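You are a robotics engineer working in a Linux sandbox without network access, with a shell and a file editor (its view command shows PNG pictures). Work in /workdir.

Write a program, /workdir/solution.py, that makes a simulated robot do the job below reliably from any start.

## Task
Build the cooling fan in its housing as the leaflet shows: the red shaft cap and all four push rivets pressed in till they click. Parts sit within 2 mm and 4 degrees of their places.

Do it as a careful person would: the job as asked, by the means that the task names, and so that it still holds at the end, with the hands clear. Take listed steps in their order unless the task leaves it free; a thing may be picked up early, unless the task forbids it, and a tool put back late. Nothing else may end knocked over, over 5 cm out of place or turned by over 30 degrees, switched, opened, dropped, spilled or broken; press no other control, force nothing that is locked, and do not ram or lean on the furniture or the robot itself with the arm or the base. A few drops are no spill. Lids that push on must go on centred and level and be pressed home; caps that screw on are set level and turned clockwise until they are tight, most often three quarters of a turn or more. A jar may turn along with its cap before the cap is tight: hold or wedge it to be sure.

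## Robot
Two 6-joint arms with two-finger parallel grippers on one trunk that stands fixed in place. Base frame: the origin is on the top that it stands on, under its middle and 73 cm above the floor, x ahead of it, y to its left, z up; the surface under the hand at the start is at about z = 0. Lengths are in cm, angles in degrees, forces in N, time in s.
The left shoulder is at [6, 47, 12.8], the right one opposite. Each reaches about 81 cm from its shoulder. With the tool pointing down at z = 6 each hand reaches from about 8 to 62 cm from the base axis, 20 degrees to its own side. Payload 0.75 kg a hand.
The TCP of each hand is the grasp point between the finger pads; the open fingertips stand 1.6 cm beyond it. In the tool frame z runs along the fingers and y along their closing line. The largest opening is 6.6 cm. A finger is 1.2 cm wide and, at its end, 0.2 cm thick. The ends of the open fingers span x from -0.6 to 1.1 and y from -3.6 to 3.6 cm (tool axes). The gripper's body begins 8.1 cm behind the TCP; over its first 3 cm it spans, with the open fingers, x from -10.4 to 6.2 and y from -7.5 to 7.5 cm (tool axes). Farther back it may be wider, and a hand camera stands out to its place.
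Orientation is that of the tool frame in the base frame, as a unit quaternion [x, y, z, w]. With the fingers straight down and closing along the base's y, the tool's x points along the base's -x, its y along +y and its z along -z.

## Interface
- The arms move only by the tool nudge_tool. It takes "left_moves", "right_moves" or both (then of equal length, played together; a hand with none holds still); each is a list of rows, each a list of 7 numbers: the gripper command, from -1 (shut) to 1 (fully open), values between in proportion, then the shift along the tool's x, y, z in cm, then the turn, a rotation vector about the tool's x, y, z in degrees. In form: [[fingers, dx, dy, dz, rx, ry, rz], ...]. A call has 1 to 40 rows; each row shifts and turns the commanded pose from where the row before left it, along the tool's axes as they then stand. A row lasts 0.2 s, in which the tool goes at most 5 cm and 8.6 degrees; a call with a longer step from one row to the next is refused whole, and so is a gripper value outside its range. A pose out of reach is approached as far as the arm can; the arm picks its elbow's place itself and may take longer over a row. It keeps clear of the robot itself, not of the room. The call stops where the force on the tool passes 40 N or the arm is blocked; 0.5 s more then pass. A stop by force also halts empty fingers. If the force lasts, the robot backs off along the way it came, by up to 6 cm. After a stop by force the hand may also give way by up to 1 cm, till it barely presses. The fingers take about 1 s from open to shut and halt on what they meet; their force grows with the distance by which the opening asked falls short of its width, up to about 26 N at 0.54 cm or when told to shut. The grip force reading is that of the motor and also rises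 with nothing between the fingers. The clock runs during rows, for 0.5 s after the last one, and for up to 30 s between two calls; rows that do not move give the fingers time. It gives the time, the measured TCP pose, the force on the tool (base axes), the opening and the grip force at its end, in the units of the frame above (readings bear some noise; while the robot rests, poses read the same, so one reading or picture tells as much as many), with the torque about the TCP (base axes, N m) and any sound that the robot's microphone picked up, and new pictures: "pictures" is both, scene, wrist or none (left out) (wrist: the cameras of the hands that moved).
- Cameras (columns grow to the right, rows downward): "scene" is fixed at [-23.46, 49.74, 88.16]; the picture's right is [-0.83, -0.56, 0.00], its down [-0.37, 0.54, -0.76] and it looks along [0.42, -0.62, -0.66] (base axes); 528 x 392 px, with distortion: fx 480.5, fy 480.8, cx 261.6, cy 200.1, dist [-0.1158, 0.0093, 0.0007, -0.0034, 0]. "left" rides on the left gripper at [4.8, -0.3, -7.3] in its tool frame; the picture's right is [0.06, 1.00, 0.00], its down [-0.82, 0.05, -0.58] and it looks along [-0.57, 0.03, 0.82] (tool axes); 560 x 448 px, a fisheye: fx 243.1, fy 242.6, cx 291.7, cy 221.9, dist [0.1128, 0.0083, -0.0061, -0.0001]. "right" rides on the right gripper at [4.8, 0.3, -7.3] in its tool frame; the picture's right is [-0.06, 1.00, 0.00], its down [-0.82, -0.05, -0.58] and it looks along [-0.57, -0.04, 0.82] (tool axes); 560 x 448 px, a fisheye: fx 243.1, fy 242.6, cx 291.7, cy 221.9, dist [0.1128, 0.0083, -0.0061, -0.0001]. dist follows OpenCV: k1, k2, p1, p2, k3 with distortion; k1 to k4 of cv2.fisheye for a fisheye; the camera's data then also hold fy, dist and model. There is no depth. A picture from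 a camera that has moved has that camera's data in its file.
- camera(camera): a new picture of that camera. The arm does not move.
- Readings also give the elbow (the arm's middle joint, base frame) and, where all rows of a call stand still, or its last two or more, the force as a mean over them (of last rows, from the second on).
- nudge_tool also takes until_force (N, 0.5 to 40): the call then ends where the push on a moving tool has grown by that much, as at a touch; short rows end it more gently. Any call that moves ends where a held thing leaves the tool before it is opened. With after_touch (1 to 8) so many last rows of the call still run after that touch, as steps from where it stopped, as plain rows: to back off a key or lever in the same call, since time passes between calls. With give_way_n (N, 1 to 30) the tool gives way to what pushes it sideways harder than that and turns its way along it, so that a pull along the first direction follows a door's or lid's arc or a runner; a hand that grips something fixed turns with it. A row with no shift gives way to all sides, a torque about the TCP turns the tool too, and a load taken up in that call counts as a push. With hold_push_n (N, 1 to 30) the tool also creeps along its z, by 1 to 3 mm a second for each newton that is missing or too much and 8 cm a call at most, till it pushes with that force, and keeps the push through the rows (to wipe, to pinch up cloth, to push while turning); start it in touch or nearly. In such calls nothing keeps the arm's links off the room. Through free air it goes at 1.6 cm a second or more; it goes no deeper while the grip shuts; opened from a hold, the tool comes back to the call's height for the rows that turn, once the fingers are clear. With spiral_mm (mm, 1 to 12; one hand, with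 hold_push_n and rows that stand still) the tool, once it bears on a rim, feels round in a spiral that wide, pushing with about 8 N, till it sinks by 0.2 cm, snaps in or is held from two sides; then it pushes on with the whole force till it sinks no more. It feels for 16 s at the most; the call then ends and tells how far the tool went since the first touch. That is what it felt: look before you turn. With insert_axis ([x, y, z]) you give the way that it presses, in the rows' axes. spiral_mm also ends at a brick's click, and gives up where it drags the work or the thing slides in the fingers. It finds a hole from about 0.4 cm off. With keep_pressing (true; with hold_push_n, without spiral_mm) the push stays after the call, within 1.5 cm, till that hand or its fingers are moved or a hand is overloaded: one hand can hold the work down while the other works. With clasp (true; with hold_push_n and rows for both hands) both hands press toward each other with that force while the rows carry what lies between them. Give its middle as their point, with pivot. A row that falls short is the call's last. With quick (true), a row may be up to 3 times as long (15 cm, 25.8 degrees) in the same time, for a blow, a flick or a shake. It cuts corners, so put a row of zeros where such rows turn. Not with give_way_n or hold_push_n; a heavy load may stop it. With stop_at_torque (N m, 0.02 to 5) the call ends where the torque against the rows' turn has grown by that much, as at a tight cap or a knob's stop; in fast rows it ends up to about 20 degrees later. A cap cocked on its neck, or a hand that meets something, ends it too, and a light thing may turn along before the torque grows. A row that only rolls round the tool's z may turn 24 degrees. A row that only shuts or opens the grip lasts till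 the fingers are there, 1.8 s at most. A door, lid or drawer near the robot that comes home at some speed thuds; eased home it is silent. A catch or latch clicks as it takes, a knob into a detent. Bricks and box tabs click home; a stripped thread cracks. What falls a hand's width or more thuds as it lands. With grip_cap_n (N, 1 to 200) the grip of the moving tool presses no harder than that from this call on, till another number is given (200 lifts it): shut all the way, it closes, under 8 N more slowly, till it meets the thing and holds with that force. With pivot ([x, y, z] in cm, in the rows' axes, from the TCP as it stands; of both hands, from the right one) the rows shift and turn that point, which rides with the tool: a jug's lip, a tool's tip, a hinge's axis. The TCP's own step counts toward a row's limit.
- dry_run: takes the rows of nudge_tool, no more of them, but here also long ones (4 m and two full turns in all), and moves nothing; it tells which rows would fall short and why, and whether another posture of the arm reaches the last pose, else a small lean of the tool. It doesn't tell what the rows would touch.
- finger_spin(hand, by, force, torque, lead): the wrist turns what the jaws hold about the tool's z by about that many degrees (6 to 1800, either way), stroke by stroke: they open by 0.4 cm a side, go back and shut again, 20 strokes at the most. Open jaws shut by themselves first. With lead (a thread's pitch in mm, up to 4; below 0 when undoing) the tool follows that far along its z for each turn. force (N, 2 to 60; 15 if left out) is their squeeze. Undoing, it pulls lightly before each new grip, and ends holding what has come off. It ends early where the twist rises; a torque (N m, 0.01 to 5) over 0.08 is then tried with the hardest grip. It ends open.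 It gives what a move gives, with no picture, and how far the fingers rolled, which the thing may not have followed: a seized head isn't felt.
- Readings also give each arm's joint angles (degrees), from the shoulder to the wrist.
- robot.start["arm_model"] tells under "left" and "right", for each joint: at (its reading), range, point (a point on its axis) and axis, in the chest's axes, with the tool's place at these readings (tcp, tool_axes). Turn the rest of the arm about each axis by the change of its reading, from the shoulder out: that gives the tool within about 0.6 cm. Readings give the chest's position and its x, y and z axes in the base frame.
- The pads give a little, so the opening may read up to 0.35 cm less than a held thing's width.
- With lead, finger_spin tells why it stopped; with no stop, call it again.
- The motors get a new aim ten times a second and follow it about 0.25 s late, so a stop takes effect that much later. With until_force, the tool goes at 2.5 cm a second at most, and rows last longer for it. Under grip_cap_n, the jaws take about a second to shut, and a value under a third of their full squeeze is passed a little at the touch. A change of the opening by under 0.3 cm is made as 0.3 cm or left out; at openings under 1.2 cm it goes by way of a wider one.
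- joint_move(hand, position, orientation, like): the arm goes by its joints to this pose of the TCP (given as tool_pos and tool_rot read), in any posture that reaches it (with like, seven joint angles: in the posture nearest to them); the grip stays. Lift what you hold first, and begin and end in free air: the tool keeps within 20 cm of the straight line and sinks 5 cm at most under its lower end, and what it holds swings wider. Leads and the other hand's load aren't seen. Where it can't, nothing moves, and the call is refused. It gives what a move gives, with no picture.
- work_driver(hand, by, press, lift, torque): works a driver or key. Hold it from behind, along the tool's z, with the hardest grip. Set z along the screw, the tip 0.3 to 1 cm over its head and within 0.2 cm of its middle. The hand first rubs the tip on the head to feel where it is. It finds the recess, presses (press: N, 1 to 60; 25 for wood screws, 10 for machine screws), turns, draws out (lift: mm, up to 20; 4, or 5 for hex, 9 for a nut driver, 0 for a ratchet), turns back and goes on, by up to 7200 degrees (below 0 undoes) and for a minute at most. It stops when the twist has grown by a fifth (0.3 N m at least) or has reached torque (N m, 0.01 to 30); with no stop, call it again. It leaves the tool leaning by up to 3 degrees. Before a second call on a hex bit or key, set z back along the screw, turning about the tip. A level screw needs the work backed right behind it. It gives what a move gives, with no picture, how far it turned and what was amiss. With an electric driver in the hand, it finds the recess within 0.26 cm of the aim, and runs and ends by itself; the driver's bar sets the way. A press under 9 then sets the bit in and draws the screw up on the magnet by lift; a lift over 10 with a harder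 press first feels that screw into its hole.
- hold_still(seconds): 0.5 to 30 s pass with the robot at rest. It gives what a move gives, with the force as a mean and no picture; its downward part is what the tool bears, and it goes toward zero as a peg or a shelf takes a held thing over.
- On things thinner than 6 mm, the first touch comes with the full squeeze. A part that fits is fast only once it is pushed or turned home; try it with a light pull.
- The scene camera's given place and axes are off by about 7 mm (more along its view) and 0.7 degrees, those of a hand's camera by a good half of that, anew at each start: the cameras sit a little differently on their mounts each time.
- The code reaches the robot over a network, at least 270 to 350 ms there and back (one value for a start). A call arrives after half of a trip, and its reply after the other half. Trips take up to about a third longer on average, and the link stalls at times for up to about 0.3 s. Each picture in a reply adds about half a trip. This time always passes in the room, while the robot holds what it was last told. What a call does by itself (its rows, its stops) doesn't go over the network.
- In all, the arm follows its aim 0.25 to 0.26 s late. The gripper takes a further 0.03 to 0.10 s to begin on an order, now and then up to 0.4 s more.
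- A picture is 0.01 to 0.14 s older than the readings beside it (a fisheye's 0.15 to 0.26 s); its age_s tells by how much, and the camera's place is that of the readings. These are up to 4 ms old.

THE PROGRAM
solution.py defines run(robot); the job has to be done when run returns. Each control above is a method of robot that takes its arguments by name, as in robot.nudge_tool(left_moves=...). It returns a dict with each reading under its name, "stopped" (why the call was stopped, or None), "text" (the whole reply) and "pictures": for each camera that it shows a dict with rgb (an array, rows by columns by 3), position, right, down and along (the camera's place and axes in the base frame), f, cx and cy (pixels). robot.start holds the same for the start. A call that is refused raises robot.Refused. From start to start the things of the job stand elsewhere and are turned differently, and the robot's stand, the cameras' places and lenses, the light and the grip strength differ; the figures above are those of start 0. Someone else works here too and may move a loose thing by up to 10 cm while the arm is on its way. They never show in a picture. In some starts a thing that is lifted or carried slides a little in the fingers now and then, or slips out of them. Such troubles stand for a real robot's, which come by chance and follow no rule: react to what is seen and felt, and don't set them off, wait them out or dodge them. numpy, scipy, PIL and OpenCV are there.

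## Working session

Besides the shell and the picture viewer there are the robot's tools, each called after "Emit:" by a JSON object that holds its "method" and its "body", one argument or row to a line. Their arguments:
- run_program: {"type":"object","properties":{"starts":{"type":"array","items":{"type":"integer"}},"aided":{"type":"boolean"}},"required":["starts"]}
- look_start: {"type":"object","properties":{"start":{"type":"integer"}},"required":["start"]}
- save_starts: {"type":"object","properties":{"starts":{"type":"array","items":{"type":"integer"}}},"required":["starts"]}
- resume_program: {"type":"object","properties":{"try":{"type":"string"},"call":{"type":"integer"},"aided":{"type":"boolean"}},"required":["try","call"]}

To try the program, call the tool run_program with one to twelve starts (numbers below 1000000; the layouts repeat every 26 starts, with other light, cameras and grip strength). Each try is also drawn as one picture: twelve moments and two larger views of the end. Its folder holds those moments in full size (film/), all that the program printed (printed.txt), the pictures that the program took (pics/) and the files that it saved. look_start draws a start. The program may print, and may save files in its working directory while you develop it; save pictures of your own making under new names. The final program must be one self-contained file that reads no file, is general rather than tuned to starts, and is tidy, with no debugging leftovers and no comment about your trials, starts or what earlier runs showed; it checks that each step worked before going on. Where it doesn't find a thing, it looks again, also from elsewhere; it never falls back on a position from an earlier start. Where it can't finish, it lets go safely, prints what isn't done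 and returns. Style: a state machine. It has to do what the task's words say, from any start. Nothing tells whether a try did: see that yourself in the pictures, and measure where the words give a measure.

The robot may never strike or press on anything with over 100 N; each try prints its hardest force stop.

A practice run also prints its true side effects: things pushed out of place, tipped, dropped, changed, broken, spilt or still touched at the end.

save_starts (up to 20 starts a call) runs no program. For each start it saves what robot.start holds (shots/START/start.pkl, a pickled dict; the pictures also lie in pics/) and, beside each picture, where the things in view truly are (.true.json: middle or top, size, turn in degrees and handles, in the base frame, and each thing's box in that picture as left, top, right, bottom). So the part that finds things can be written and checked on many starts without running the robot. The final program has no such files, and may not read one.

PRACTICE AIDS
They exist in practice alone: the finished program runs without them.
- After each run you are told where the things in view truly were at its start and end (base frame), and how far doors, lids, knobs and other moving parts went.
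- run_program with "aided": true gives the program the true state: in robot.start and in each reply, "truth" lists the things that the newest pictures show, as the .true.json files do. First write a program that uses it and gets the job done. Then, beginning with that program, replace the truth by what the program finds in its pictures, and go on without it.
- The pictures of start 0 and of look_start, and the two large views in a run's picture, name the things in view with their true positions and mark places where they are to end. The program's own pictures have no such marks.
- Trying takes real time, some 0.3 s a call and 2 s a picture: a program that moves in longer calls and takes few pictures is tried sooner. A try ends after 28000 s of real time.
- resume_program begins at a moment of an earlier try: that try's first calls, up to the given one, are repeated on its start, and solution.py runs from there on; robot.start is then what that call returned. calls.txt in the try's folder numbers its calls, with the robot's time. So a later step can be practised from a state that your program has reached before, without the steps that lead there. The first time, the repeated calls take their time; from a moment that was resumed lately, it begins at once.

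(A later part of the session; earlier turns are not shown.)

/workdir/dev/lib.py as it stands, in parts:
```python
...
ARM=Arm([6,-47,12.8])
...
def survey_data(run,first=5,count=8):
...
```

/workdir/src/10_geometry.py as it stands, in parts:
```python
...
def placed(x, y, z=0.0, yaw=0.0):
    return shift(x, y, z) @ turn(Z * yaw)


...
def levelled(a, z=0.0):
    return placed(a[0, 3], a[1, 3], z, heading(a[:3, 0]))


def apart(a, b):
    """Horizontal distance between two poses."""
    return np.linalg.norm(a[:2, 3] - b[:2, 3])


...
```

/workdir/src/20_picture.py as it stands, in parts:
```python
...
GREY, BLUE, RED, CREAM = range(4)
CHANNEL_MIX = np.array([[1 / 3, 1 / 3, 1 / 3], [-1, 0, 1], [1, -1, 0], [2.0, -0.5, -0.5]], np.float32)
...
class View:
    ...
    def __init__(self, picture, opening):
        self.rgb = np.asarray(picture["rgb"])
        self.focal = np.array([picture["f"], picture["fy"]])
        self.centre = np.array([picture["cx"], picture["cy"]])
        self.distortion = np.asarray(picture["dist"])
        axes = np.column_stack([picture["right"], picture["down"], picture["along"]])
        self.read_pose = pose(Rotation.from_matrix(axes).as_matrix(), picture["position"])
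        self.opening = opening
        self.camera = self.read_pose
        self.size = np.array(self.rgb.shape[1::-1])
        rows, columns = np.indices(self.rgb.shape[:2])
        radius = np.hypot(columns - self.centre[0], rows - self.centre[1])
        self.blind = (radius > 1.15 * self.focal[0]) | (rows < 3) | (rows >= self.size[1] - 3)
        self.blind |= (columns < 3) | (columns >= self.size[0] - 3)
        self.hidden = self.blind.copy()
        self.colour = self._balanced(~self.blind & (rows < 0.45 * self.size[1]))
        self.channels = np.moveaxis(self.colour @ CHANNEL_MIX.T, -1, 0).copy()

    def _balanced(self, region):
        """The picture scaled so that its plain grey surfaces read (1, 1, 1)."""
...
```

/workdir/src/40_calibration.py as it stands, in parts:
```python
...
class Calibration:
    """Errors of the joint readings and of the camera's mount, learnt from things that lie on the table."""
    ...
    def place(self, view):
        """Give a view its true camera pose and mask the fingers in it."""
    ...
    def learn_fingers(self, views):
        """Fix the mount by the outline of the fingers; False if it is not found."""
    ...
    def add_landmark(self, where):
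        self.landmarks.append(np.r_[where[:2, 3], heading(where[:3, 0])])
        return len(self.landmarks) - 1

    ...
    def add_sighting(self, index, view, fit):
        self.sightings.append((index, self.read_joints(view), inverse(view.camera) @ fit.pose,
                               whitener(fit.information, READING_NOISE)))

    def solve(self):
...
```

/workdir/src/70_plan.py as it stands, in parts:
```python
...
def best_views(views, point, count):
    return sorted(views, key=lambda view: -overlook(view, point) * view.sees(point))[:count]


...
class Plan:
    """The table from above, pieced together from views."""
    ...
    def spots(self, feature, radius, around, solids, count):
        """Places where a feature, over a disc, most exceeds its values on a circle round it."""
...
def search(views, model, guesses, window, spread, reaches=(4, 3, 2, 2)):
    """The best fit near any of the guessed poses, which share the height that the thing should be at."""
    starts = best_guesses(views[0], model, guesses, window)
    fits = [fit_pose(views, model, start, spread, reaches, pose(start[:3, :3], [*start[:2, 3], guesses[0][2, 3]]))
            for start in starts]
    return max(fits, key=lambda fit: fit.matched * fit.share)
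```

```bash
cd /workdir && python - <<'E'
import re
p='src/20_picture.py'; s=open(p).read()
s=s.replace("""        self.channels = np.moveaxis(self.colour @ CHANNEL_MIX.T, -1, 0).copy()
""","""        self.channels = np.moveaxis(self.colour @ CHANNEL_MIX.T, -1, 0).copy()
        self.channels[CREAM] -= 4 * np.maximum(-self.channels[BLUE] - 0.3 * self.channels[GREY], 0)
""")
open(p,'w').write(s)
E
python /tmp/d3.py 014_start1 014_start6 014_start13 014_start24 | grep -E "rivet|start"
cat > /tmp/d4.py <<'E'
exec(open('/workdir/dev/lib.py').read())
for run in sys.argv[1:]:
    c,views,T=survey_data(run); true=[w for n,w,t in T if n=='fan housing'][0]; off=c.offsets.copy()
    c2=Calibration(ARM,c.given_mount); c2.learn_fingers([c2.place(v) for v in views[1:5]][::-1])
    vs=[c2.place(v) for v in views[5:13]]; t0=time.time()
    P=Plan(vs,ARM.shoulder,z=.8); line=''
    for p in P.spots(P.redness,2.2,3.5,[],8):
        f=search(best_views(vs,np.r_[p,3],1),housing_edges,[placed(*p,z,a) for a in range(0,90,6) for z in (0,)],30,(2,2,2,4,4,10),(6,4,3,2,2))
        line+=' | %.1f>%.1f %d %.2f'%(np.linalg.norm(p-true[:2,3]),apart(f.pose,true),f.matched,f.share)
    print(run,off,line,'%.1f'%(time.time()-t0))
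    H=levelled(true); c2.add_landmark(H)
    for v in views[13:]:
        c.place(v); f=search([v],housing_edges,[H],8,(2,2,2,4,4,6)); c2.add_sighting(0,v,f)
    r=c2.solve(); print('  resid',np.linalg.norm(r[18:].reshape(-1,6),axis=1),'prior',r[:18])
E
python /tmp/d4.py 014_start1 014_start6 014_start13 014_start24
```

```text
014_start1 0.6
 push rivet | 22.0 43 0.61 y-66 | 0.9 59 0.84 y-2 | 1.0 63 0.91 y0 | 0.8 75 0.99 y0 | 1.7 32 0.47 y90 | 0.5 54 0.77 y2 | 2.4 29 0.50 y142 | 22.2 34 0.47 y54 3.2
014_start6 0.5
 push rivet | 26.3 38 0.55 y-124 | 0.8 46 0.75 y1 | 1.0 50 0.86 y0 | 20.8 33 0.50 y-81 | 0.7 78 0.95 y-1 | 40.4 27 0.42 y-169 | 3.1 16 0.28 y111 | 0.7 50 0.85 y0 3.1
014_start13 0.5
 push rivet | 0.6 39 0.64 y1 | 0.9 48 0.71 y0 | 0.7 45 0.73 y0 | 30.7 25 0.33 y17 | 0.6 63 0.83 y0 | 11.0 30 0.52 y95 | 6.5 40 0.51 y137 | 1.9 31 0.44 y-78 3.0
014_start24 0.5
 push rivet | 0.7 68 0.94 y0 | 0.9 66 0.94 y0 | 0.3 59 0.84 y0 | 0.3 57 0.95 y0 | 9.4 20 0.29 y-39 | 51.9 7 0.23 y126 | 15.9 30 0.53 y-110 | 12.3 13 0.20 y-36 2.9
014_start1 [-0.    0.15 -0.09  0.39 -0.38  1.01]  | 26.2>25.3 73 0.45 | 19.2>19.6 94 0.40 | 26.8>25.6 27 0.16 | 0.3>0.5 213 0.98 | 17.4>20.2 100 0.42 | 26.9>29.5 88 0.36 | 16.0>13.5 65 0.26 | 15.8>13.9 66 0.26 2.0
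  resid [1.87 1.29 1.23 2.1  1.47 1.73 1.14 2.11 1.43] prior [-0.    0.15 -0.09  0.13 -0.13  0.34 -0.08 -0.82 -0.58 -0.78  0.42  0.85  3.45  0.53  0.93 -1.71  0.59 -0.3 ]
014_start6 [ 0.    0.2   0.1  -1.98 -2.63 -1.03]  | 25.4>26.1 71 0.27 | 20.2>19.6 79 0.34 | 27.2>26.8 42 0.16 | 2.3>2.1 201 0.98 | 17.5>19.9 85 0.34 | 19.3>16.9 35 0.15 | 12.9>12.7 55 0.21 | 10.2>11.3 82 0.32 2.0
  resid [1.37 1.49 2.43 1.51 2.81 1.6  2.34 1.97 2.41] prior [ 0.    0.2   0.1  -0.66 -0.88 -0.34  0.07  0.53 -0.16  1.1   0.62  0.88  1.19 -1.02  0.44 -0.01  0.09 -0.38]
014_start13 [ 0.    0.15 -0.12 -0.72  0.71 -5.33]  | 24.1>23.3 90 0.33 | 31.1>28.1 32 0.13 | 0.1>0.5 232 0.94 | 19.1>23.4 78 0.34 | 23.9>22.1 50 0.19 1.3
  resid [1.52 1.06 1.26 0.91 1.1  1.27 1.45 1.4  1.04] prior [-0.02  0.15 -0.11 -0.24  0.24 -1.58 -0.29  0.16  0.34 -1.21  0.64 -0.93  0.49 -5.67  0.13  0.86 -0.22 -2.82]
014_start24 [-0.    0.14 -0.38  0.79  2.23  2.  ]  | 20.1>20.8 78 0.29 | 35.4>37.2 32 0.13 | 1.0>1.1 249 0.95 | 18.2>22.3 84 0.32 | 16.5>12.7 39 0.15 | 11.0>15.7 57 0.22 | 14.4>12.8 56 0.26 1.8
  resid [2.03 1.69 2.34 0.94 1.19 2.5  1.91 2.18 0.57] prior [-0.    0.14 -0.38  0.26  0.74  0.65 -0.21  0.1   1.12  0.84 -0.95  0.29 -2.24 -1.18  0.46  0.35 -0.32  0.17]
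```

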